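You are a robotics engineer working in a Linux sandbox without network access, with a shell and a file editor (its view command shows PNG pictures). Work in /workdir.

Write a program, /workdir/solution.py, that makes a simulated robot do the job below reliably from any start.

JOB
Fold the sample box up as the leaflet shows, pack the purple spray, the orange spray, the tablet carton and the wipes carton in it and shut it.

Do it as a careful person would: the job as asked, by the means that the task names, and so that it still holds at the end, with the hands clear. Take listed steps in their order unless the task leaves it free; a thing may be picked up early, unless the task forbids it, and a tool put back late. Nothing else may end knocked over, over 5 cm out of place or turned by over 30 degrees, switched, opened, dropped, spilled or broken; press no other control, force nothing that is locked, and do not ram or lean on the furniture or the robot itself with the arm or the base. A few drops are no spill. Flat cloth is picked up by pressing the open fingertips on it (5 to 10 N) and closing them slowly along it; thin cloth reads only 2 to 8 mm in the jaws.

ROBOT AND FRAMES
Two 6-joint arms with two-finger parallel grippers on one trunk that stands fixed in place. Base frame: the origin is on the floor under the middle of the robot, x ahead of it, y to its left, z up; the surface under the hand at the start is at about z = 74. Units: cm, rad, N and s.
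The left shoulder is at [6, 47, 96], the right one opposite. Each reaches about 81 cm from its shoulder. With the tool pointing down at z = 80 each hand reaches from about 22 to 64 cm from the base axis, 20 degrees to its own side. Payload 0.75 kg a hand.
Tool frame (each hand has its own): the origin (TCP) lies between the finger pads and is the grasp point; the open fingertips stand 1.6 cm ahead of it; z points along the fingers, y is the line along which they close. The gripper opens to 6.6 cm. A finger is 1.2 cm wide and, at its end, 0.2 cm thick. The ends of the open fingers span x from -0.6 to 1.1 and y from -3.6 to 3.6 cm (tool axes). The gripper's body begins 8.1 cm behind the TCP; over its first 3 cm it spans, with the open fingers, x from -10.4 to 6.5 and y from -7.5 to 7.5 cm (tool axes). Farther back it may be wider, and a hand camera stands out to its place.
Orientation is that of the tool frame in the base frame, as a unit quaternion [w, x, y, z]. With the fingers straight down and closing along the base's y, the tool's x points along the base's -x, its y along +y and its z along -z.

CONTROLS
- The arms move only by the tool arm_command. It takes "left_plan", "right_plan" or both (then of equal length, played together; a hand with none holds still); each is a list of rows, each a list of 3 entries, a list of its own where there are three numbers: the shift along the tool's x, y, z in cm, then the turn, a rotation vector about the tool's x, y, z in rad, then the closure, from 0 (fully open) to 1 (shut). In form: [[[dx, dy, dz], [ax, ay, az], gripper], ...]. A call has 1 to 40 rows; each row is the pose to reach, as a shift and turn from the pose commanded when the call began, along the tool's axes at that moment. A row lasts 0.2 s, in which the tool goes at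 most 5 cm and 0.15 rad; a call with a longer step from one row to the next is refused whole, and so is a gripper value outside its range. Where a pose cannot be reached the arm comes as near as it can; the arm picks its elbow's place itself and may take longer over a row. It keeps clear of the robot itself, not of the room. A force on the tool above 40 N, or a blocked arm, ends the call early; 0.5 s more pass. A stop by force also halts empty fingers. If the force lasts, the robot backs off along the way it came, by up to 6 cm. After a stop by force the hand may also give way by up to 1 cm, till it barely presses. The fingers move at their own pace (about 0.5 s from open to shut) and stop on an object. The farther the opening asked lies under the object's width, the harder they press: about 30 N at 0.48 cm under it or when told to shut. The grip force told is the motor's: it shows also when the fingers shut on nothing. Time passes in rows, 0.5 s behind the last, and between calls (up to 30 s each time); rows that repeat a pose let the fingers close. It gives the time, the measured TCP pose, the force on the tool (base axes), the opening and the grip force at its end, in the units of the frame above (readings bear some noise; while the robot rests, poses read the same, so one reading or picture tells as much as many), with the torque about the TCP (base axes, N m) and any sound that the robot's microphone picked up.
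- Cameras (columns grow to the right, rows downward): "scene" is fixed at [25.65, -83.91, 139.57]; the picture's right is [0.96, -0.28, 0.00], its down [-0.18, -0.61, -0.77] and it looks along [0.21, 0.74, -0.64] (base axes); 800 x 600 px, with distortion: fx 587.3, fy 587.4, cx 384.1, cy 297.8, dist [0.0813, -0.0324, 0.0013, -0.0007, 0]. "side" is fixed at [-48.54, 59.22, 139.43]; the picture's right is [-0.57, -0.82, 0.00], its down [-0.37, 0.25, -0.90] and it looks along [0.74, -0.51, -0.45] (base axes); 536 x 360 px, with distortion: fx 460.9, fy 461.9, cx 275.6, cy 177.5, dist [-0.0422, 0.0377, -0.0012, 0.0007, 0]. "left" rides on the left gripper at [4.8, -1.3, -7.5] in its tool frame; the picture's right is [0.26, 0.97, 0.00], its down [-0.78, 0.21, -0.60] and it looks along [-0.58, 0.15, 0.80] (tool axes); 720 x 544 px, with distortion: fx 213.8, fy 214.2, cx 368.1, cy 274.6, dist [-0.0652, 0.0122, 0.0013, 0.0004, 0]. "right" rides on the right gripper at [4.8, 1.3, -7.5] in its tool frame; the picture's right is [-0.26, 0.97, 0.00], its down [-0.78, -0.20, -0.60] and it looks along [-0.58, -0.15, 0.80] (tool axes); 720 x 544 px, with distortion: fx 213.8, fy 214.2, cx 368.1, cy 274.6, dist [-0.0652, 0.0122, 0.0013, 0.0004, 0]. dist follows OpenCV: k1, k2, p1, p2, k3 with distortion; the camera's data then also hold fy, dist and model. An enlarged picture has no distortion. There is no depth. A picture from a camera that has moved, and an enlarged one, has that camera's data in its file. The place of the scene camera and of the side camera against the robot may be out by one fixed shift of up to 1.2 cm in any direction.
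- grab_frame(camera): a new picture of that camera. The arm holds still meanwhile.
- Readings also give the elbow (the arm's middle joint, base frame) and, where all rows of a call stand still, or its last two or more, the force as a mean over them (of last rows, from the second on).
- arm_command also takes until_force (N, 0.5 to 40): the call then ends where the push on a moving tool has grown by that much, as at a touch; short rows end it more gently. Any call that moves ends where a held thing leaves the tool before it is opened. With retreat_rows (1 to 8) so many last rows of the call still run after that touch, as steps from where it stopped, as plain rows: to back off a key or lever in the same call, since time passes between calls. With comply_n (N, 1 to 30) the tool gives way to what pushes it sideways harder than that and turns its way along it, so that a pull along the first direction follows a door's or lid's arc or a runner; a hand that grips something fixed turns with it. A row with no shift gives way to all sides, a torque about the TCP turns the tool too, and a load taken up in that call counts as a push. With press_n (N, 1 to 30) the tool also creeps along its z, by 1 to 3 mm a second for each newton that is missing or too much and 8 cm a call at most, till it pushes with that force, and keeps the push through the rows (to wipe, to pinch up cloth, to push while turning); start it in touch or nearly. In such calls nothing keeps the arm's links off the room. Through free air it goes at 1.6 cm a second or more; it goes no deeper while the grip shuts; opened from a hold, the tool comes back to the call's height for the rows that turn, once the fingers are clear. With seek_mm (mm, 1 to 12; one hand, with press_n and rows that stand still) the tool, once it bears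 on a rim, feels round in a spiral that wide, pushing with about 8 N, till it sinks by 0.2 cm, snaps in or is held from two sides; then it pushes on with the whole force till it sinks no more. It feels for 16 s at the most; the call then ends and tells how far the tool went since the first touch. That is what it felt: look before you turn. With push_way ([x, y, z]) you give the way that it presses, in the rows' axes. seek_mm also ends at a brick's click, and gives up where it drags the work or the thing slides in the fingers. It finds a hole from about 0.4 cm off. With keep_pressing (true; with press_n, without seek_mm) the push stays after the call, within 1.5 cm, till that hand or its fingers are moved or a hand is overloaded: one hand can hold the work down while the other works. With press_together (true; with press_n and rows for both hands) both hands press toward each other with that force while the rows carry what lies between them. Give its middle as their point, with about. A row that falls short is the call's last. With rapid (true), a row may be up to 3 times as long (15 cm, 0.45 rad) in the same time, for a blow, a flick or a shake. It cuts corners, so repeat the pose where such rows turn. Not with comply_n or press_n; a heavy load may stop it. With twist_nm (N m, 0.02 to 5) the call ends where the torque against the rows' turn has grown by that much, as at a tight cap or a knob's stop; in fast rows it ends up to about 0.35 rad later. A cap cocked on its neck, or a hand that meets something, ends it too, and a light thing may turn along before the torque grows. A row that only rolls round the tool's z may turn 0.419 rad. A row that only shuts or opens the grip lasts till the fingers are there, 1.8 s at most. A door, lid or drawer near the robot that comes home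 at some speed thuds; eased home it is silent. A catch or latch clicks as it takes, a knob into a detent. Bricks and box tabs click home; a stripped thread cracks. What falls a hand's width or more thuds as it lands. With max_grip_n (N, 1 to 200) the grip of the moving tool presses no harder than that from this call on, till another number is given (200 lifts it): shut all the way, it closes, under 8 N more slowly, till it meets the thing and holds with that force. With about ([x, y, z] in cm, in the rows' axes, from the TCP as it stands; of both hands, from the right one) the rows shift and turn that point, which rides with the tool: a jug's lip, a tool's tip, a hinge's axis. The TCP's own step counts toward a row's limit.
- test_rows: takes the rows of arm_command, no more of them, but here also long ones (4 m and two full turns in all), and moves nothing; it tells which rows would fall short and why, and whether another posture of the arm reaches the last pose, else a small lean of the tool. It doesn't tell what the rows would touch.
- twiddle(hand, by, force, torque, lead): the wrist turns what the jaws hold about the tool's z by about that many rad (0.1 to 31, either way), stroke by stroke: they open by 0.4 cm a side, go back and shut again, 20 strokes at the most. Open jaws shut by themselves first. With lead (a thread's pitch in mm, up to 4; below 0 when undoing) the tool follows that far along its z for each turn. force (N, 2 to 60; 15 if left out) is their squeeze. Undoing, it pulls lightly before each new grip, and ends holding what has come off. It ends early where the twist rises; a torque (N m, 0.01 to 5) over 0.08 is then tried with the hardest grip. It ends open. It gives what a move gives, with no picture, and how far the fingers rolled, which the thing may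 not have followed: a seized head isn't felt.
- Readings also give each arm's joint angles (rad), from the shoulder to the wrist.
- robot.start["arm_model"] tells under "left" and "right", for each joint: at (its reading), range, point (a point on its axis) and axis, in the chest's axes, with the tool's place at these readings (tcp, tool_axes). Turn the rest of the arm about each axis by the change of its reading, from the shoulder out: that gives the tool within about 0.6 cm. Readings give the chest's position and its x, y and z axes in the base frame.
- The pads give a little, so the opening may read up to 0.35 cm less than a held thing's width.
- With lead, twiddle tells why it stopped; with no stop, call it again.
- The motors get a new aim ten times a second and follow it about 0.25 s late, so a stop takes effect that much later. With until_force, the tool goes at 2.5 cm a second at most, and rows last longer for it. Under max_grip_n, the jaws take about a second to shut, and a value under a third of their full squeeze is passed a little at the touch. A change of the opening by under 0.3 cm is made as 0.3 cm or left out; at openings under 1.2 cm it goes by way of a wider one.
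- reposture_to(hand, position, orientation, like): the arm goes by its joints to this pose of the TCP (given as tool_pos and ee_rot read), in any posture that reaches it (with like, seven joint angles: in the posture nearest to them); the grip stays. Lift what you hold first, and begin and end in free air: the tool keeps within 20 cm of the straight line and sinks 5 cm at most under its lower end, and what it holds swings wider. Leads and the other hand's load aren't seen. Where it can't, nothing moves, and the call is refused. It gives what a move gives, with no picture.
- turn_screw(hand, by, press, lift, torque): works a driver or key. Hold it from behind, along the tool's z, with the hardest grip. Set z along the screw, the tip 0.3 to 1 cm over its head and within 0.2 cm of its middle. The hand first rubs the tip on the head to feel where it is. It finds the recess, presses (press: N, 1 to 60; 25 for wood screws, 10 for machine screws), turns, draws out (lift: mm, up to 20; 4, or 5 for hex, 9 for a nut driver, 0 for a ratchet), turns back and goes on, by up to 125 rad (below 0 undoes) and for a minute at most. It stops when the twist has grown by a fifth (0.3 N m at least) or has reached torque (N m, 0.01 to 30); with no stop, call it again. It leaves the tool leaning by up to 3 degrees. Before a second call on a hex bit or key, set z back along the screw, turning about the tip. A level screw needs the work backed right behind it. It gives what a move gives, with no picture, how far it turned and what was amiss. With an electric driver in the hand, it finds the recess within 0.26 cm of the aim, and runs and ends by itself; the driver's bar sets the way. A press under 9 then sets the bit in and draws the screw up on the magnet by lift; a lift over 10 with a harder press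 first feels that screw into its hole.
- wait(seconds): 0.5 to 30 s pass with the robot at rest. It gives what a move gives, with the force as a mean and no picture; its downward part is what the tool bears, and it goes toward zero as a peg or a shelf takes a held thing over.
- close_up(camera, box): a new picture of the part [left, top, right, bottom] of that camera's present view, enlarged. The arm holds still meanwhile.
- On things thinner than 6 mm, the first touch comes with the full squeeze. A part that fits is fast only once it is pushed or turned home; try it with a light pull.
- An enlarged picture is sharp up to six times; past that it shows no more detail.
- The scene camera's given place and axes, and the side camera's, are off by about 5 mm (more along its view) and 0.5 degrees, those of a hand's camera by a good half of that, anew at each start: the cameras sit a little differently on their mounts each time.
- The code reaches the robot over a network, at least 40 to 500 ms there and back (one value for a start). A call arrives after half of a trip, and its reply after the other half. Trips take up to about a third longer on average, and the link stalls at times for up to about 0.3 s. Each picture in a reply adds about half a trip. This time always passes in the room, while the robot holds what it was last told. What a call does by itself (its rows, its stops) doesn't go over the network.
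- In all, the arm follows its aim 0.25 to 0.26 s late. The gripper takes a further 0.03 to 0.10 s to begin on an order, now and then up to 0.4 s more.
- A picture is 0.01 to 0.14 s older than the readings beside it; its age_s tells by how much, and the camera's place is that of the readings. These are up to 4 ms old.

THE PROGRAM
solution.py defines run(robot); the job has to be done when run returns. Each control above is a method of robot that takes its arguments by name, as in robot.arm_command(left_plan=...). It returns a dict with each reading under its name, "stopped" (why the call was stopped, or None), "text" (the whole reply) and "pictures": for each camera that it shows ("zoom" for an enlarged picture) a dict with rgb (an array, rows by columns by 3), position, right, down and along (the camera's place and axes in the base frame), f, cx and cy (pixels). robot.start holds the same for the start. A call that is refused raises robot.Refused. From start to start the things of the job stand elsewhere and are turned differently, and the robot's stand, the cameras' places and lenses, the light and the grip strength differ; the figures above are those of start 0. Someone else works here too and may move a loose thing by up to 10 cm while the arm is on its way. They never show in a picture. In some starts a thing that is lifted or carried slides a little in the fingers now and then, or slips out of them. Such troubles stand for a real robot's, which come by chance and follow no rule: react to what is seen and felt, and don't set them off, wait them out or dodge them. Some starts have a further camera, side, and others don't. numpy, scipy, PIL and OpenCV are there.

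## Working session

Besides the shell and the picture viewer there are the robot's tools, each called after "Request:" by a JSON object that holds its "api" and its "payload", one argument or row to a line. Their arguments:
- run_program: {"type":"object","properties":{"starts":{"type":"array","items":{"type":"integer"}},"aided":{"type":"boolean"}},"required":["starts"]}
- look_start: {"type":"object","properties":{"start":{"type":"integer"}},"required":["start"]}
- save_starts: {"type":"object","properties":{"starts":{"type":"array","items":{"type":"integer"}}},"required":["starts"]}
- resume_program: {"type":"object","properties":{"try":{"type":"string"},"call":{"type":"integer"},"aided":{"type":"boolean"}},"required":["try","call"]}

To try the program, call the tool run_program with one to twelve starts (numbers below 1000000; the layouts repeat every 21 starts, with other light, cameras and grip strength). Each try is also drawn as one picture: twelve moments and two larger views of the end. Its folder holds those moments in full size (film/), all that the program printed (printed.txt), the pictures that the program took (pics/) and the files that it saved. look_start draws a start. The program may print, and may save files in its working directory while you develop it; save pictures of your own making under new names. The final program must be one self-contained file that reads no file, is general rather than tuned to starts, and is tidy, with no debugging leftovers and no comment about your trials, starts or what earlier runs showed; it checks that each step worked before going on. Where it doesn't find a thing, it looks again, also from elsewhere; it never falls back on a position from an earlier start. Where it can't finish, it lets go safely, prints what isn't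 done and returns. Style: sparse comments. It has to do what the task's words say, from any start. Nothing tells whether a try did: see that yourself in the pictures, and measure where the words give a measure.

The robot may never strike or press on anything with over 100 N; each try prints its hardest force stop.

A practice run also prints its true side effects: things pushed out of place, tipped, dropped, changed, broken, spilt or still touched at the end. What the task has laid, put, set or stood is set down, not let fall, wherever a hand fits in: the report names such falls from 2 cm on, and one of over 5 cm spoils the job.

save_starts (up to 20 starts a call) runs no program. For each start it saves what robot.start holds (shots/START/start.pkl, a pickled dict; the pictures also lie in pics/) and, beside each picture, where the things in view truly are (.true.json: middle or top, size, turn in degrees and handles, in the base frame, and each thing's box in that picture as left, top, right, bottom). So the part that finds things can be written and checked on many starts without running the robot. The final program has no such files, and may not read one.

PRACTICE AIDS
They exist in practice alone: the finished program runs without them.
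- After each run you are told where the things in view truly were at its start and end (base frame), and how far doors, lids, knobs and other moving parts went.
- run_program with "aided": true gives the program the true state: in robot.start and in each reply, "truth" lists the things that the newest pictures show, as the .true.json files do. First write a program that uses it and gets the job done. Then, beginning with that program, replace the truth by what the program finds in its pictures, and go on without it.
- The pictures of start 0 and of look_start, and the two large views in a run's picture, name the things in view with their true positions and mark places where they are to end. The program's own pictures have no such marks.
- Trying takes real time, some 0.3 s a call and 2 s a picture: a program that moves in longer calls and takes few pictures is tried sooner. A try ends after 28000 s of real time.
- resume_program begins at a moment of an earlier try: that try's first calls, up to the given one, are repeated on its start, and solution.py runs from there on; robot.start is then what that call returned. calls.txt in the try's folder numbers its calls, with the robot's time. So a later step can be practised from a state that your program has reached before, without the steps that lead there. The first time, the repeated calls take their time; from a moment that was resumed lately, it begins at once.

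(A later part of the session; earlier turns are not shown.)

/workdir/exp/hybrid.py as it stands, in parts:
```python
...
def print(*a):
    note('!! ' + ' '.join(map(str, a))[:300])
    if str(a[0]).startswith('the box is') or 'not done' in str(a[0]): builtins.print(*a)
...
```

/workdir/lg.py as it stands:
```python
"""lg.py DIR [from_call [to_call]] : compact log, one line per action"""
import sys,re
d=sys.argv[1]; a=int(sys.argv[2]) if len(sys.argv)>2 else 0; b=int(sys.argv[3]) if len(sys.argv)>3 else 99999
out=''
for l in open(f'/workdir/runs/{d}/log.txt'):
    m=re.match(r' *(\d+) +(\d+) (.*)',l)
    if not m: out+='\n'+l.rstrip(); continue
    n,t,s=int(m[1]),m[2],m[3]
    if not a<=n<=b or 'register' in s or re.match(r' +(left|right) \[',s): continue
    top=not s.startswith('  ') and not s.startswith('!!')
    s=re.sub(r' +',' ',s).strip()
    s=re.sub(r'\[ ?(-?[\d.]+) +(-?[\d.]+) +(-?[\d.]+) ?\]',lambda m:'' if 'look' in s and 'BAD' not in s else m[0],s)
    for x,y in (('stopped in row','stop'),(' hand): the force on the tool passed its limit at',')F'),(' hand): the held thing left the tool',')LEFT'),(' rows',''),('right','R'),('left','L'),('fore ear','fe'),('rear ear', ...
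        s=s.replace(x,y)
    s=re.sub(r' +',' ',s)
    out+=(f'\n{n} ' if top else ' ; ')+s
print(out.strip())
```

```bash
cd /workdir && python3 lg.py 094_start3 | cut -c1-600 | tail -12; echo; python3 lg.py 094_start19 1380 | cut -c1-900
```

```text
351 S R s- (-3,0,-1) p43 k33 ; m-0.11 ; op 4.52(5.98) 0N (40.2,-16.1,0) s-12 ; lk2 (40.4,-16.1,0) s-12
374 S R s- (-5.5,0,-1) p60 k34 ; m0.02 ; op 4.91(5.14) 1N (40.8,-16.1,0) s-54 ; lk2 (41.4,-16.1,0) s-26
397 S R s- (-5.5,0,-1) p78 k34 ; m0.02 ; op 4.13(4.65) 2N (41.7,-16.1,0) s-78 ; lk2 (42.1,-16.1,0) s-39
421 S R s- (-3,0,-1) p94 k33 ; m0.05 ; op 3.37(3.97) 1N (42.2,-16.0,0) s-99 ; lk2 (44.1,-16.1,-1) s-50 ; lk2 (40.2,-16.2,-36) s+87
453 drag R to (39.5,-15.7,-36) (40.2,-16.2,-36) s+87 s-50
463 S R s- (0,-12,1) p153 k32 ; m0.01 ; op 1.38(1.19) 15N (40.3,-16.2,-36) s-142 ; lk2 (40.4,-16.3,-35) s-75 fe--2 re--2
488 S R s- (-5.5,0,1) p165 k31 ; m0.00 ; op 1.26(1.09) 15N (40.6,-16.3,-35) s-161 ; lk2 (40.8,-16.4,-35) s-87 fe--38 re--38
511 S R s- (-5.5,0,1) p163 k31 ; m0.02 ; op 1.17(1.24) 7N (40.8,-16.3,-35) s-160 ; lk2 (40.7,-16.6,-35) s-90 fe--39 re--39 ; lk2 (32.8,-13.1,-1) s+87
544 drag R to (32.2,-13.1,0) (32.8,-13.1,-1) s+87 s-90
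557 sweep L fe+ cost 0.28 [-0.03 -0.58 -0.82] [-0.98 -0.16 0.14] ; m-0.00 ; bent (32.8,-13.0,-1) s+73 fe+162 ; lk2 (32.8,-13.1,-1) s+72 fe+85 ; lk2 (40.5,-13.1,-1) s+87
596 drag R to (40.2,-12.8,-1) (40.5,-13.1,-1) s+87 s-90
609 sweep L fe- cost 0.28 [-0.14 -0.54 -0.83] [ 0.97 -0.26 0. ] ; m-0.11 ; !! stop 15 (L)F 40 N,of 25 ; !! the box cannot be made out; not done: folding it,packing it,shutting it

; op 3.65(4.31) 2N (35.6,-5.2,34) flap91 ; lk3 {'fe+': -8} (35.1,-4.5,34) flap46 ; lk1 {'fe+': -8} (35.1,-4.5,34)
1397 S R flap (0,0,-1) p113 k30 ; m-0.13 ; op 2.7(2.81) 0N (35.1,-4.5,34) flap109 ; lk2 {'fe+': -7} (35.0,-4.1,34) flap57 ; lk1 {'fe+': -7} (35.0,-4.1,34)
1428 lift R ('-',1,78,24) ; mL0.01 ; top op 0.23 (35.0,-4.2,34) back-0 lid2 re+90 re-89 w+88 w-91 ; lk6 {'fe+': -6} (35.0,-4.1,34) back26 lid-1 ; check purple spray False [14.87 24.47 0.3 ] -124 err -0.4,0.4,1 true 33.6,24.0,76.1,270 tilt 90 ; lk1 {'fe+': -5} (35.0,-4.1,34) ; lk1 {'fe+': -4} (31.1,1.6,12)
1480 drag L to (30.8,1.8,12) (31.1,1.6,12) s+89 s-90
1488 pick L purple spray (Grip(spin0,lean12,along0,width3.1),0) err -0.3,-0.3,1 true 33.6,24.0,76.1,270 tilt 90 ; between True err -0.3,-0.4,0 true 33.6,24.0,76.1,270 tilt 90 ; mL0.35 ; gripped 2.96 12.7N err -0.1,-0.2,-0 true 33.4,23.9,76.2,-89 tilt 90 ; lk1 {'fe+': -4,'re-': 5} (31.1,1.6,12)
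1506 put [ 0.18 -5.71 0.3 ] 180 cost 0.2 op 2.96 err -0.1,0.1,0 true 32.4,-4.2,82.9,192 tilt 90 ; down -0.12 op 2.96 err 0.0,-0.0,0 true 32.3,-4.1,75.8,192 tilt 90 ; check purple spray True [-0.31 -5.7 0.3 ] 180 err -0.4,-0.1,0 true 32.3,-4.1,75.8,192 tilt 90 ; check orange spray False [ 0.91 22.34 0.3 ] -99 err 0.0,-0.5,3 true 27.0,23.9,76.1,-90 tilt 90
1527 pick L orange spray (Grip(spin0,lean0,along0,width3.1),0) err -0.2,-0.4,1 true 27.0,23.9,76.1,-90 tilt 90 ; between True err -0.2,-0.6,1 true 27.0,23.9,76.1,-90 tilt 90 ; mL0.36 ; gripped 2.96 12.1N err 0.1,-0.2,-0 true 26.7,23.7,76.2,-89 tilt 90 ; lk1 {'fe+': -4} (31.2,1.5,12)
1545 put [-1.54 -1.75 0.3 ] -0 cost 8.2 op 2.96 err -0.3,0.1,-1 true 30.1,-0.9,82.9,13 tilt 90 ; down -0.17 op 2.96 err -0.1,-0.1,-1 true 29.9,-0.7,75.8,13 tilt 90 ; check orange spray True [-1.46 -1.58 0.3 ] 0 err -0.1,-0.0,-0 true 29.9,-0.6,75.8,13 tilt 90 ; check tablet carton False [31.12 10.35 0.3 ] 39 err -0.1,0.1,-2 true 59.2,17.9,75.1,53 tilt 0
1564 pick L tablet carton (Grip(spin270,lean-24,along0,width6.0),0) err -0.4,0.2,0 true 59.2,17.9,75.1,53 tilt 0 ; between True err -0.4,0.2,0 true 59.2,17.9,75.1,53 tilt 0 ; mL-0.15 ; gripped 5.93 5.3N err -0.3,0.2,0 true 59.1,17.9,75.2,53 tilt 0 ; lk2 {'fe+': -5,'fe-': -5} (31.2,1.5,12)
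1583 put [3.59 2.81 0.3 ] 0 cost 0.3 op 5.93 err -0.2,-0.1,-1 true 34.1,4.9,82.0,13 tilt 0 ; down -0.21 op 5.93 err -0.4,-0.2,-1 true 34.3,5.0,75.4,13 tilt 0 ; check tablet carton True [3.8 2.68 0.3 ] 0 err -0.2,-0.2,-0 true 34.3,5.0,75.4,13 tilt 0 ; check wipes carton False [18.92 14.5 0.3 ] -27 err -0.4,-0.0,1 true 46.8,19.6,75.0,164 tilt 0
1604 pick L wipes carton (Grip(spin0,lean0,along0,width4.5),0) err -0.4,0.0,0 true 46.8,19.6,75.0,164 tilt 0 ; between True err -0.4,-0.1,-2 true 46.8,19.6,75.0,164 tilt 0 ; mL-0.19 ; gripped 4.41 5.4N err -0.5,-0.3,0 true 46.9,19.9,75.1,164 tilt 0 ; lk1 {'f': -4,'fe+': -5,'fe-': -5} (31.2,1.5,12)
1622 put [-3.72 3.62 0.3 ] -90 cost 0.0 op 4.41 err -0.4,0.3,0 true 27.0,3.6,81.6,102 tilt 3 ; down -0.12 op 4.45 err -0.8,1.5,-1 true 27.4,2.4,75.3,103 tilt 0 ; check wipes carton True [-3.48 1.97 0.3 ] 90 err -0.2,-0.1,-1 true 27.4,2.4,75.3,103 tilt 0 ; check purple spray True [-0.3 -5.58 0.3 ] -177 err -0.3,-0.3,2 true 32.3,-4.1,75.9,193 tilt 90 ; check orange spray True [-1.66 -2.6 0.3 ] -0 err -0.0,-0.1,-1 true 30.0,-1.7,75.8,13 tilt 90 ; check tablet carton True [3.79 2.93 0.3 ] 1 err -0.2,-0.2,0 true 34.3,5.0,75.4,13 tilt 0 ; check wipes carton True [-3.51 1.94 0.3 ] 90 err -0.2,-0.1,-0 true 27.4,2.4,75.3,103 tilt 0 ; lk1 {'fe+': -5,'fe-': -5} (31.2,1.5,12)
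1650 push 0 -45 12 -46 (31.2,1.5,12) back25 lid-1 flap57 re+90 re-86 w+88 w-90 ; mL-0.06 ; ajar (31.2,1.4,12) back90 lid60 flap57 w+88 w-90 ; caught (31.2,1.5,12) back90 lid62 flap58 ; tuck [-0. 0. 0.] (31.2,1.5,12) back90 lid67 flap102 ; tuck [-0. 0. -0.09] (31.2,1.5,12) back90 lid77 flap104 ; !! stop 4 (L)LEFT,of 7 ; !! the box cannot be made out; not done: shutting it
```

```bash
cd /workdir && python3 - <<'E'
from PIL import Image
import glob,os
m=Image.new('RGB',(1600,1200))
for row,s in enumerate((3,19)):
    ps=sorted(glob.glob(f'runs/094_start{s}/pics/*.png'),key=lambda p:int(os.path.basename(p).split('_')[0]))[-6:]
    print([os.path.basename(p) for p in ps])
    for i,p in enumerate(ps):
        im=Image.open(p); im.thumbnail((530,298)); m.paste(im,(533*(i%3),600*row+300*(i//3)))
m.save('tmp/m.png')
E
```

```text
['664_left.png', '665_zoom.png', '666_zoom.png', '667_right.png', '671_left.png', '679_left.png']
['1726_right.png', '1727_zoom.png', '1728_zoom.png', '1729_zoom.png', '1733_right.png', '1740_right.png']
```

View /workdir/tmp/m.png

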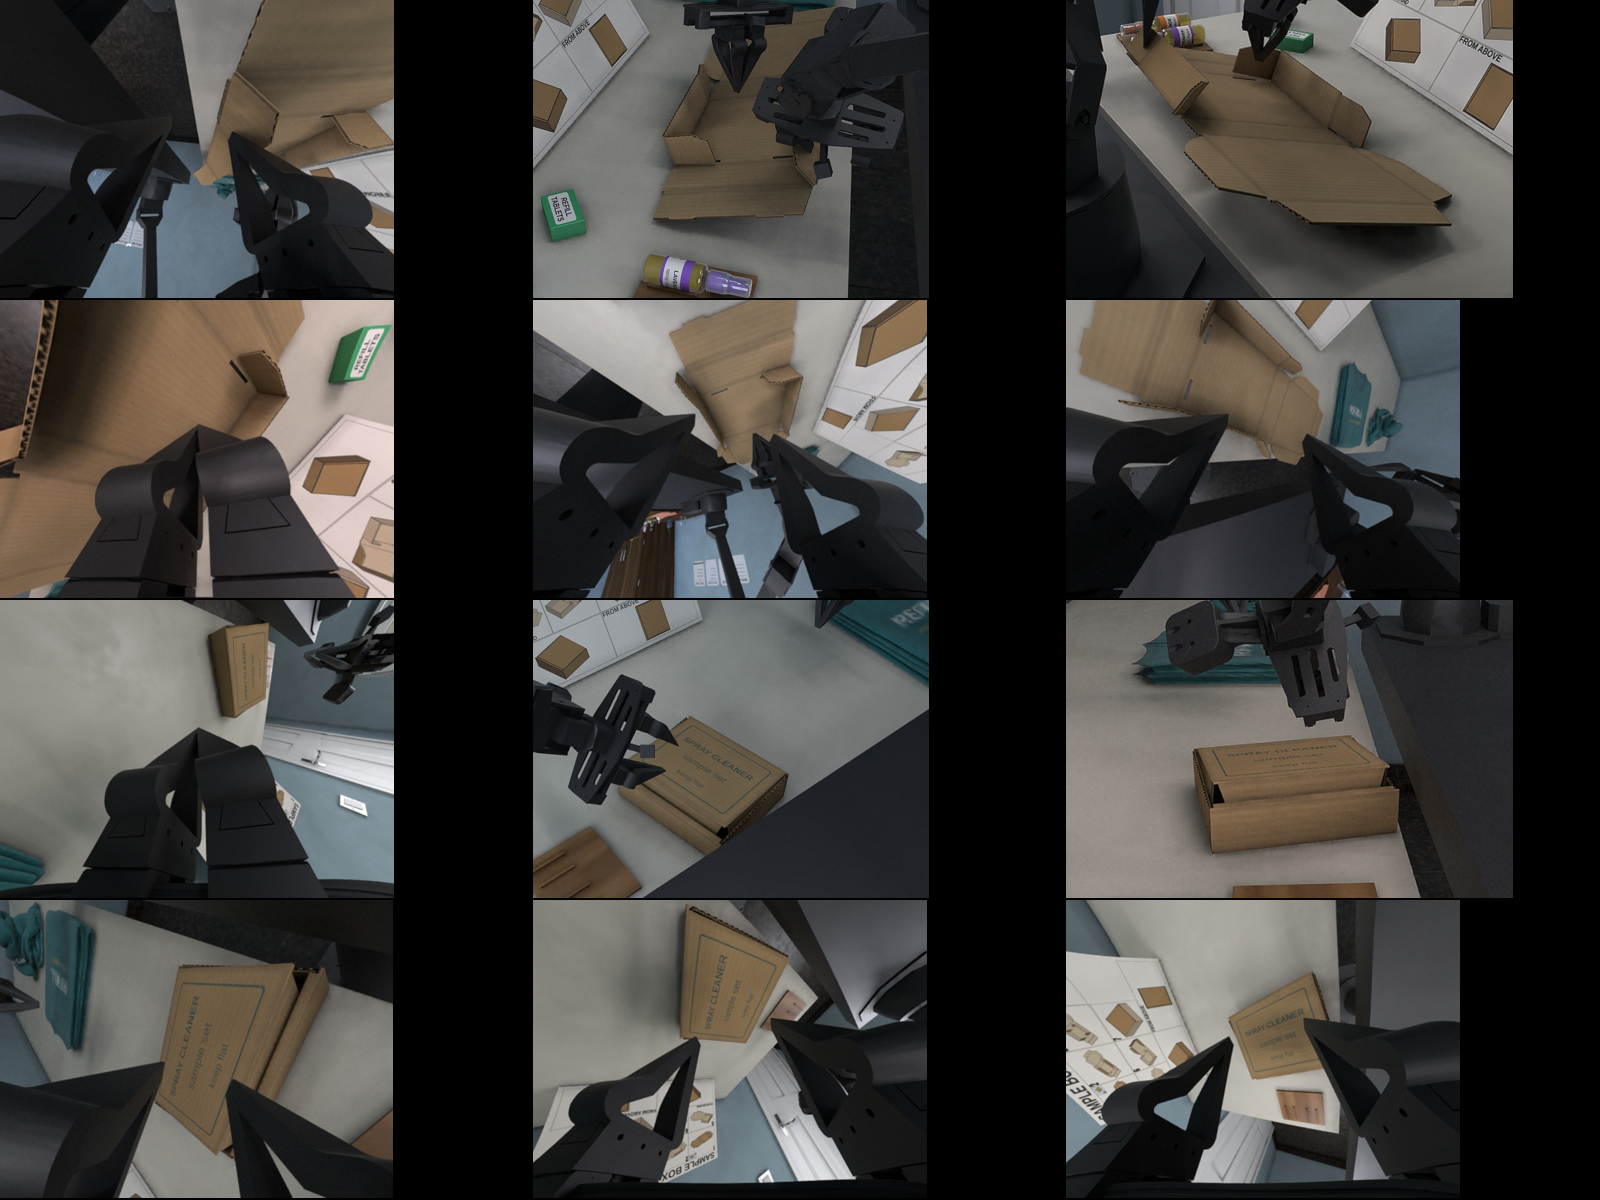

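```bash
cd /workdir && for s in 16 11 14 19; do echo "=== $s"; python3 lg.py 094_start$s | grep -E "!!|BAD" | grep -v "^[0-9]* roll" | sed -E 's/ cost 0.[0-9]+//; s/\{[^}]*\}//g' | cut -c1-260; done
```

```text
=== 16
268 S R s+ (3,-12,-1) p150 k29 ; m-0.17 ; !! stop 14 (R)F 40 N,of 15 ; lk2 (31.3,-9.3,0) s+76 fe+-1 re+-1
296 S R s+ (-5.5,12,-1) p165 k28 ; m-0.03 ; !! stop 19 (R)F 40 N,of 25 ; lk2 (31.3,-9.5,1) s+82 fe+-7 re+-7
349 S R s+ (0,0,-1) p163 k25 ; m-0.08 ; !! stop 21 (R)F 40 N,of 22 ; !! stop 2 (R)F 40 N,of 31 ; lk2 (30.7,-9.4,1) s+93 fe+-39 re+-39 ; lk2 (38.6,-6.4,-36) s+89
648 sweep L fe+ [-0.03 -0.58 -0.82] [ 0.98 0.16 -0.14] ; m-0.15 ; bent (35.1,-6.8,6) s+94 fe+-9 ; lk2 (35.2,-7.0,6) s+93 fe+-9 ; !! the box has slid while the fe+ was folded
741 sweep L fe- [-0.14 -0.54 -0.83] [ 0.97 -0.26 0. ] ; m-0.16 ; bent (41.8,-10.9,-17) s-91 fe--22 ; lk2 (41.1,-10.4,-17) s-91 fe--22 ; !! the box has slid while the fe- was folded
858 sweep R re- [-0.28 0.48 -0.83] [-0.87 -0.5 0. ] ; mL-0.26 ; bent (48.0,-8.7,24) s-92 re--40 ; lk3 (47.6,-8.8,25) s-92 re--40 ; !! the box has slid while the re- was folded
899 sweep R re- [-0.14 0.54 -0.83] [-0.97 -0.26 -0. ] ; mL-0.06 ; !! stop 4 (R)F 40 N,of 4 ; lk2 (47.6,-8.5,26) s-92 re--40
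930 sweep R re- [ 0.03 0.58 -0.82] [-0.98 -0.16 -0.14] ; mL0.02 ; !! stop 4 (R)F 40 N,of 4 ; lk2 (47.9,-8.1,27) s-90 re--40
963 sweep R re- [ 0.03 0.58 -0.82] [0.98 0.16 0.14] ; mL-0.13 ; !! stop 4 (R)F 40 N,of 4 ; lk2 (48.1,-8.0,28) s-92 re--40
996 sweep R re- [ 0.08 0.44 -0.9 ] [-0.97 -0.18 -0.17] ; mL-0.06 ; !! stop 4 (R)F 40 N,of 4 ; lk2 (48.3,-7.9,28) s-90 re--31
=== 11
416 S R s- (-3,-12,-1) p149 k34 ; m0.00 ; !! stop 22 (R)F 40 N,of 23 ; lk5 (34.5,-15.1,36) s-37 fe--34 re-0
592 sweep L fe+ [-0.03 -0.58 -0.82] [ 0.98 0.16 -0.14] ; m-0.04 ; bent (33.4,-10.3,3) s+94 fe+25 ; lk2 (32.3,-10.1,15) s+90 fe+5 ; !! the box has slid while the fe+ was folded
690 sweep L fe- [-0.14 -0.54 -0.83] [-0.97 0.26 -0. ] ; m-0.05 ; bent (40.3,-13.8,-11) s-90 fe--13 ; lk2 (40.1,-13.4,-11) s-90 fe--13 ; !! the box has slid while the fe- was folded
763 sweep R re+ [-0.03 0.58 -0.82] [ 0.98 -0.16 -0.14] ; mL-0.04 ; bent (39.1,-11.4,-25) s+90 re+55 ; lk3 (38.3,-11.5,-28) s+90 re+52 ; !! the box has slid while the re+ was folded
864 sweep R re- [-0.28 0.48 -0.83] [-0.87 -0.5 0. ] ; mL-0.15 ; !! stop 4 (R)F 40 N,of 4 ; lk2 (38.5,-11.1,-1) s-91 re--31
895 sweep R re- [-0.14 0.54 -0.83] [-0.97 -0.26 -0. ] ; mL-0.06 ; !! stop 4 (R)F 42 N,of 4 ; lk3 (38.7,-11.3,-1) s-91 re--29
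929 sweep R re- [-0.14 0.54 -0.83] [0.97 0.26 0. ] ; mL-0.05 ; !! stop 4 (R)F 47 N,of 4 ; lk2 (38.8,-11.3,-1) s-91 re--29
960 sweep R re- [-0.28 0.48 -0.83] [ 0.87 0.5 -0. ] ; mL-0.06 ; !! stop 4 (R)F 42 N,of 4 ; lk2 (39.0,-10.9,-1) s-91 re--28
995 sweep R re- [-0.13 0.56 -0.82] [-0.9 -0.41 -0.14] ; mL-0.17 ; !! stop 4 (R)F 40 N,of 4 ; lk2 (39.1,-10.9,-1) s-91 re--28
1028 sweep R re- [-0.13 0.56 -0.82] [0.9 0.41 0.14] ; mL-0.05 ; !! stop 4 (R)F 40 N,of 4 ; lk2 (39.2,-10.9,-1) s-90 re--28
1061 sweep R re- [-0.2 0.35 -0.91] [0.87 0.5 0. ] ; mL0.02 ; !! stop 4 (R)F 52 N,of 4 ; lk2 (39.5,-10.8,-1) s-91 re--28
1510 prise L - -8.0 24 ; down (34.5,-5.8,10) f19 rim92 i12 s+89 s-90 ; up (34.5,-5.8,10) f19 rim92 i12 s+89 s-90 fe+92 fe-89 ; lk4  (34.5,-5.7,10) f19 rim92 i12 s+89 s-90 fe+92 fe-89 ; !! the f wall does not lock; not done: folding it,packing it,shutting it
=== 14
147 S R s+ (3,0,-1) p65 k28 ; m-0.03 ; op 4.94(5.00) 4N (40.8,-18.5,-11) s+68 ; !! stop 2 (R)F 42 N,of 6 ; lk3 (41.4,-18.5,-11) s+13
247 S R s+ (0,-12,-1) p161 k29 ; m-0.03 ; !! stop 20 (R)F 40 N,of 24 ; lk3 (39.4,-18.5,-11) s+79 fe+-8 re+-8
275 S R s+ (-5.5,12,-1) p165 k26 ; m0.09 ; !! stop 23 (R)F 40 N,of 24 ; lk2 (39.1,-18.4,-11) s+90 fe+-38 re+-38
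593 sweep L fe- [-0.14 -0.54 -0.83] [-0.97 0.26 -0. ] ; m-0.07 ; !! stop 15 (L)F 40 N,of 25 ; lk3 (40.5,-13.8,-13) s-88 fe--12
768 sweep R re- [-0.14 0.54 -0.83] [-0.97 -0.26 -0. ] ; mL0.02 ; !! stop 4 (R)F 40 N,of 4 ; lk2 (36.7,-12.2,11) s-82 re--38
801 sweep R re- [-0.14 0.54 -0.83] [0.97 0.26 0. ] ; mL-0.03 ; !! stop 4 (R)F 40 N,of 4 ; lk2 (36.8,-12.4,11) s-85 re--38
834 sweep R re- [-0.11 0.39 -0.91] [-0.97 -0.26 -0. ] ; mL-0.03 ; !! stop 4 (R)F 46 N,of 4 ; lk2 (37.1,-12.5,11) s-88 re--36
867 sweep R re- [ 0.03 0.58 -0.82] [0.98 0.16 0.14] ; mL0.11 ; !! stop 4 (R)F 42 N,of 4 ; lk2 (37.0,-12.5,12) s-88 re--29
1672 push 0 -55 0 -46 (33.5,-1.7,0) back26 lid-1 flap57 re+90 re-86 w+92 w-87 ; mL0.01 ; ajar (33.7,-1.9,0) back90 lid62 flap57 w+92 w-88 ; caught (33.7,-1.8,0) back90 lid63 flap58 ; tuck [0. 0. 0.] (33.6,-1.6,0) back90 lid67 flap106 ; tuck [ 0. 0. -0.08] (33.
=== 19
318 S R s+ (5.5,-12,-1) p149 k30 ; m-0.15 ; !! stop 12 (R)LEFT,of 12 ; lk2 (31.0,-11.8,34) s+76 fe+-1 re+-1 ; lk2 (31.2,-11.9,13) s+76
558 S R s- (-5.5,0,1) p165 k32 ; m-0.12 ; !! stop 25 (R)F 40 N,of 25 ; lk2 (41.9,-15.5,-25) s-80 fe--6 re--6
677 sweep L fe- cost 1.83 [-0.47 -0.47 -0.74] [ 0.71 -0.71 -0. ] ; m-0.18 ; bent (37.9,-9.4,-8) s-91 fe--14 ; lk2 (37.8,-9.4,-8) s-90 fe--13 ; !! the box has slid while the fe- was folded
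811 sweep R re- [-0.14 0.54 -0.83] [-0.97 -0.26 -0. ] ; mL-0.11 ; !! stop 4 (R)F 47 N,of 4 ; lk2 (38.1,-9.4,11) s-90 re--37
842 sweep R re- [ 0.03 0.58 -0.82] [-0.98 -0.16 -0.14] ; mL0.02 ; !! stop 4 (R)F 48 N,of 4 ; lk2 (38.5,-9.5,11) s-90 re--30
1650 push 0 -45 12 -46 (31.2,1.5,12) back25 lid-1 flap57 re+90 re-86 w+88 w-90 ; mL-0.06 ; ajar (31.2,1.4,12) back90 lid60 flap57 w+88 w-90 ; caught (31.2,1.5,12) back90 lid62 flap58 ; tuck [-0. 0. 0.] (31.2,1.5,12) back90 lid67 flap102 ; tuck [-0. 0. -0.09] (
```

```bash
cd /workdir; wc -l src/*.py exp/hybrid.py; cat src/a_math.py src/b_arm.py
```

```text
    60 src/a_math.py
   218 src/b_arm.py
   165 src/c_box.py
   194 src/d_view.py
   121 src/e_goods.py
   247 src/f_plan.py
   287 src/g_moves.py
   277 src/h_eyes.py
   153 src/i_work.py
   276 src/j_fold.py
   212 src/k_pack.py
    25 src/l_job.py
   118 exp/hybrid.py
  2353 total
import copy
import functools
import itertools
from collections import namedtuple

import cv2
import numpy as np
from scipy.optimize import least_squares
from scipy.spatial import ConvexHull, cKDTree
from scipy.spatial.transform import Rotation

HANDS = ('left', 'right')
TABLE = 74.0
OPEN = 6.6
EX, EY, UP = np.eye(3)


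class Trouble(Exception):
    """A step cannot be done as planned."""


class Stopped(Trouble):
    """A move did not run to its end."""


def unit(v):
    v = np.asarray(v, float)
    return v / np.linalg.norm(v)


def turn(vector):
    return cv2.Rodrigues(np.asarray(vector, float))[0]


def about(axis, degrees):
    return turn(np.asarray(axis, float) * np.radians(degrees))


def rotvec(R):
    return Rotation.from_matrix(R).as_rotvec()


def frame(z, y):
    z = unit(z)
    y = unit(y - z * (y @ z))
    return np.column_stack([np.cross(y, z), y, z])


def sind(a):
    return np.sin(np.radians(a))


def cosd(a):
    return np.cos(np.radians(a))


def wrap(degrees, period=360):
    return (degrees + period / 2) % period - period / 2


# ---------------------------------------------------------------- arms

Pose = namedtuple('Pose', 'p R w push', defaults=(OPEN, (0, 0, 0)))
PRESSED = 7.5
TIP_Z, TIP_X, TIP_HALF, TIP_THICK, FACE_LEAN = 1.6, 0.25, 0.58, 0.2, 0.1


def tip_pose(point, R, w, side=0, push=(0, 0, 0)):
    """Pose that puts the lowest corner of a fingertip (side -1 or 1; 0: between them) at point."""
    x = TIP_X - TIP_HALF * np.clip(R[2, 0] / 0.05, -1, 1)
    return Pose(point - R @ [x, side * (w / 2 + TIP_THICK), TIP_Z], R, w, push)


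def blend(a, b, f):
    return Pose(a.p + (b.p - a.p) * f, a.R @ turn(rotvec(a.R.T @ b.R) * f), a.w + (b.w - a.w) * f,
                np.add(a.push, np.subtract(b.push, a.push) * f))


def angle_between(a, b):
    return np.arccos(np.clip((np.vdot(a.R, b.R) - 1) / 2, -1, 1))


def between(start, way, step, swing):
    """The poses of way with as many put between that no step is longer than step and swing."""
    rows = []
    for goal in way:
        n = max(np.linalg.norm(goal.p - start.p) / step, angle_between(start, goal) / swing,
                np.linalg.norm(np.subtract(goal.push, start.push)) / 5, abs(goal.w - start.w) / 1.5, 1)
        n = int(np.ceil(n - 1e-6))
        rows += [blend(start, goal, (i + 1) / n) for i in range(n)]
        start = goal
    return rows


class Arm:
    """Kinematics of one arm, its calibration, and what its soft joints have to be told."""
    UPPER, CRANK, FORE, HAND = np.hypot(30, 6), np.arctan2(6, 30), 30.0, 20.0
    LOW = np.array([-3.054, -1.815, 0.035, -3.054, -1.832, -3.054])
    HIGH = np.array([3.054, 1.221, 3.106, 3.054, 2.199, 3.054])
    PLAY = np.array([3.5, 22, 10.5, 3.8, 6.3, 5.0]) / 1000
    STIFF = np.array([200, 200, 420, 100, 150, 20])
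    FELT = np.array([0.3, 2.8, 2.1])

    def __init__(self, hand):
        self.hand = hand
        self.side = 1 if hand == 'left' else -1
        self.base = np.array([6.0, 47.0 * self.side, 96.0])
        self.sign = np.array([-self.side, 1, 1, -self.side, 1, -self.side])
        self.calibrate(np.zeros(12))
        self.q = self.goal = self.want = self.told = None
        self.trail = []
        self.lag = np.zeros(6)

    def calibrate(self, errors):
        """errors: joint offsets (rad), shift (cm) and tilt (rad) of the arm's foot."""
        self.offsets, self.shift, self.tilt = errors[:6], errors[6:9], turn(errors[9:12])

    def chain(self, q):
        a = q * self.sign
        R1 = turn(UP * a[0])
        elbow = self.base + R1 @ [np.sin(a[1] + self.CRANK), 0, np.cos(a[1] + self.CRANK)] * self.UPPER
        R3 = R1 @ turn(EY * (a[1] + a[2]))
        wrist = elbow + R3[:, 2] * self.FORE
        R4 = R3 @ turn(UP * a[3])
        R = R4 @ turn(EY * a[4]) @ turn(UP * a[5])
        axes = np.array([UP, R1[:, 1], R1[:, 1], R3[:, 2], R4[:, 1], R[:, 2]]) * self.sign[:, None]
        return wrist + R[:, 2] * self.HAND, R, axes, np.array([self.base, self.base, elbow, wrist, wrist, wrist])

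    def place(self, q):
        """Where the tool truly is at these joint readings."""
        p, R = self.chain(q + self.offsets)[:2]
        return self.base + self.shift + self.tilt @ (p - self.base), self.tilt @ R

    def solve(self, p, R):
        """Joint readings that truly put the tool there (nan out of reach); takes stacks of poses."""
        R = self.tilt.T @ R
        x, y, z = np.moveaxis((p - self.shift - self.base) @ self.tilt - R[..., 2] * self.HAND, -1, 0)
        c = (x * x + y * y + z * z - self.UPPER ** 2 - self.FORE ** 2) / (2 * self.UPPER * self.FORE)
        bend, waist = np.arccos(np.where(np.abs(c) <= 1, c, np.nan)), np.arctan2(y, x)
        rise = np.arctan2(np.hypot(x, y), z) - np.arctan2(self.FORE * np.sin(bend), self.UPPER + self.FORE * c)
        cw, sw, cf, sf = np.cos(waist), np.sin(waist), np.cos(rise + bend), np.sin(rise + bend)
        forearm = np.stack([cw * cf, sw * cf, -sf, -sw, cw, 0 * cw, cw * sf, sw * sf, cf], -1)
        M = forearm.reshape(x.shape + (3, 3)) @ R
        q = [waist, rise - self.CRANK, bend + self.CRANK, np.arctan2(M[..., 1, 2], M[..., 0, 2]),
             np.arccos(np.clip(M[..., 2, 2], -1, 1)), np.arctan2(M[..., 2, 1], -M[..., 2, 0])]
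        return np.stack(q, -1) * self.sign - self.offsets

    def slack(self, q):
        """How far (rad) the joints are from their stops and from a straight wrist."""
        room = np.minimum(np.minimum(q - self.LOW, self.HIGH - q).min(-1), q[..., 4] - 0.3)
        return np.nan_to_num(room, nan=-1.0)

    def sag(self, q):
        _, R, axes, _ = self.chain(q)
        hand = axes @ np.cross(UP, R[:, 2])
        upper, fore = np.sin(q[1] + self.CRANK), np.sin(q[1] + q[2])
        return np.array([0, 21 * upper + 12.5 * fore, 5.5 * fore, 8 * hand[3], 5 * hand[4], 0]) / 1000

    def reading(self, q, ways, push):
        """The force that would be read, friction and all, while the joints move those ways; takes stacks."""
        waist, shoulder, elbow = np.moveaxis(100 * self.FELT * (self.sign * ways)[..., :3], -1, 0)
        heading, a, b = q[..., 0] * self.sign[0], q[..., 1] + self.CRANK, q[..., 1] + q[..., 2]
        r, z = self.UPPER * np.sin(a) + self.FORE * np.sin(b), self.UPPER * np.cos(a) + self.FORE * np.cos(b)
        size = self.FORE * self.UPPER * np.sin(a - b)
        out, round_ = (elbow * r - shoulder * self.FORE * np.sin(b)) / size, waist / r
        force = [out * np.cos(heading) - round_ * np.sin(heading), out * np.sin(heading) + round_ * np.cos(heading),
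                 (elbow * z - shoulder * self.FORE * np.cos(b)) / size]
        return np.linalg.norm(np.stack(force, -1) + push, axis=-1)

    def at_ease(self, q):
        """Whether the arm is far from its stops, and bent enough that its friction won't stop it; takes stacks."""
        return (self.slack(q) > 0.18) & (self.reading(q, np.array([1, 1, -1, 0, 0, 0]), 0) < 35)

    def aim(self, pose):
        """The pose to command next, allowing for sag, friction and the push that is wanted."""
        q = self.solve(pose.p, pose.R)
        if self.slack(q) < 0:
            raise Trouble(f'the {self.hand} arm cannot reach {np.round(pose.p)}')
        p, R, axes, points = self.chain(q)
        give = np.cross(axes, p + R[:, 2] * TIP_Z - points) @ pose.push / 100 / self.STIFF
        sag, play = self.sag(q), self.PLAY.copy()
        play[1] = 0.009 + 0.6 * max(sag[1], 0.012)
        moving = np.abs(q - self.goal) > 0.001
        if np.linalg.norm(pose.push) > PRESSED:
            # friction fades in a joint that stands still against something
            self.lag = np.clip((q - self.goal) / 0.002, -1, 1)
            moving[:] = True
        else:
            self.lag[moving] = np.sign(q - self.goal)[moving]
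        self.goal[moving] = q[moving]
        self.want = pose
        return Pose(*self.chain(self.goal + give - sag + play * self.lag)[:2], pose.w)


class Body:
    """Both arms and the calls that move them."""

    def __init__(self, robot):
        self.robot = robot
        self.arm = {h: Arm(h) for h in HANDS}
        self.clicks, self.load = 0, {}
        self.read(robot.start)

    def read(self, reply):
        self.reply = reply
        self.clicks += sum(line.count('click') for line in reply['text'].splitlines() if line.startswith('heard'))
        for h, arm in self.arm.items():
            arm.q = np.delete(reply[h + '_joint angles'], 2)

    def opening(self, hand):
        return self.reply[hand + '_opening']

    def squeeze(self, hand):
        return self.reply[hand + '_finger_force']

    def pose(self, hand):
        return Pose(*self.arm[hand].place(self.arm[hand].q), self.opening(hand))

    def rezero(self, hand):
        """Command an absolute pose at the arm's present place, since rows count from the last command."""
        arm = self.arm[hand]
        q = np.clip(arm.q - arm.sag(arm.q), arm.LOW + 0.005, arm.HIGH - 0.005)
        p, R = arm.chain(q)[:2]
        try:
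            self.read(self.robot.reposture_to(
                hand=hand, position=p.tolist(), like=np.insert(q, 2, 0).tolist(),
                orientation=np.roll(Rotation.from_matrix(R).as_quat(), 1).tolist()))
        except self.robot.Refused:
            pass
        w = arm.want.w if arm.want else self.opening(hand)
        arm.told, arm.goal, arm.want = Pose(p, R, w), arm.q.copy(), self.pose(hand)._replace(w=w)
        arm.lag = np.clip((q + arm.sag(q) - arm.q) / arm.PLAY, -1, 1)

    def move(self, ways, step=2.0, swing=0.08, **options):
        """Take each hand through its list of poses; one with a load stays shut."""
        ways = {h: [pose._replace(w=0.0) for pose in way] if h in self.load else way for h, way in ways.items()}
        for h in ways:
            if self.arm[h].told is None:
                self.rezero(h)
        rows = {h: between(self.arm[h].want, way + way[-1:] * int(np.linalg.norm(way[-1].push) > PRESSED), step, swing)
                for h, way in ways.items()}
        count = max(map(len, rows.values()))
        try:
            aims = [{h: self.arm[h].told for h in ways}]
            for i in range(count):
                last, aim = aims[-1], {h: self.arm[h].aim(rows[h][min(i, len(rows[h]) - 1)]) for h in ways}
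                n = max(int(max(np.linalg.norm(aim[h].p - last[h].p) / 4.9, angle_between(aim[h], last[h]) / 0.147))
                        for h in ways) + 1
                aims += [{h: blend(last[h], aim[h], (k + 1) / n) for h in ways} for k in range(n)]
            for h in ways:
                self.arm[h].trail += rows[h]
            while len(aims) > 1:
                n = next((i for i, aim in enumerate(aims[1:41]) if max(angle_between(aim[h], aims[0][h]) for h in ways) > 2.6), 40)
                self.send({h: [aim[h] for aim in aims[1:n + 1]] for h in ways}, options)
                aims = aims[n:]
        except Trouble:
            for h in ways:
                self.arm[h].told = None
            raise

    def send(self, aims, options):
        plans = {}
        for h, rows in aims.items():
            told = self.arm[h].told
            plans[h + '_plan'] = [[((a.p - told.p) @ told.R).tolist(), rotvec(told.R.T @ a.R).tolist(),
                                   float(np.clip(1 - a.w / OPEN, 0, 1))] for a in rows]
        try:
            verdict = self.robot.test_rows(**plans)
            if any('fall short' in key for key in verdict):
                raise Stopped('a move would fall short: ' + verdict['text'])
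            self.read(self.robot.arm_command(**plans, **options))
        except self.robot.Refused as why:
            raise Stopped(f'a move was refused: {why}')
        if self.reply['stopped']:
            raise Stopped(f"{self.reply['stopped'].split(' (the readings')[0].split(';')[0]}, of {len(next(iter(aims.values())))} rows")
        for h, rows in aims.items():
            self.arm[h].told = rows[-1]
```

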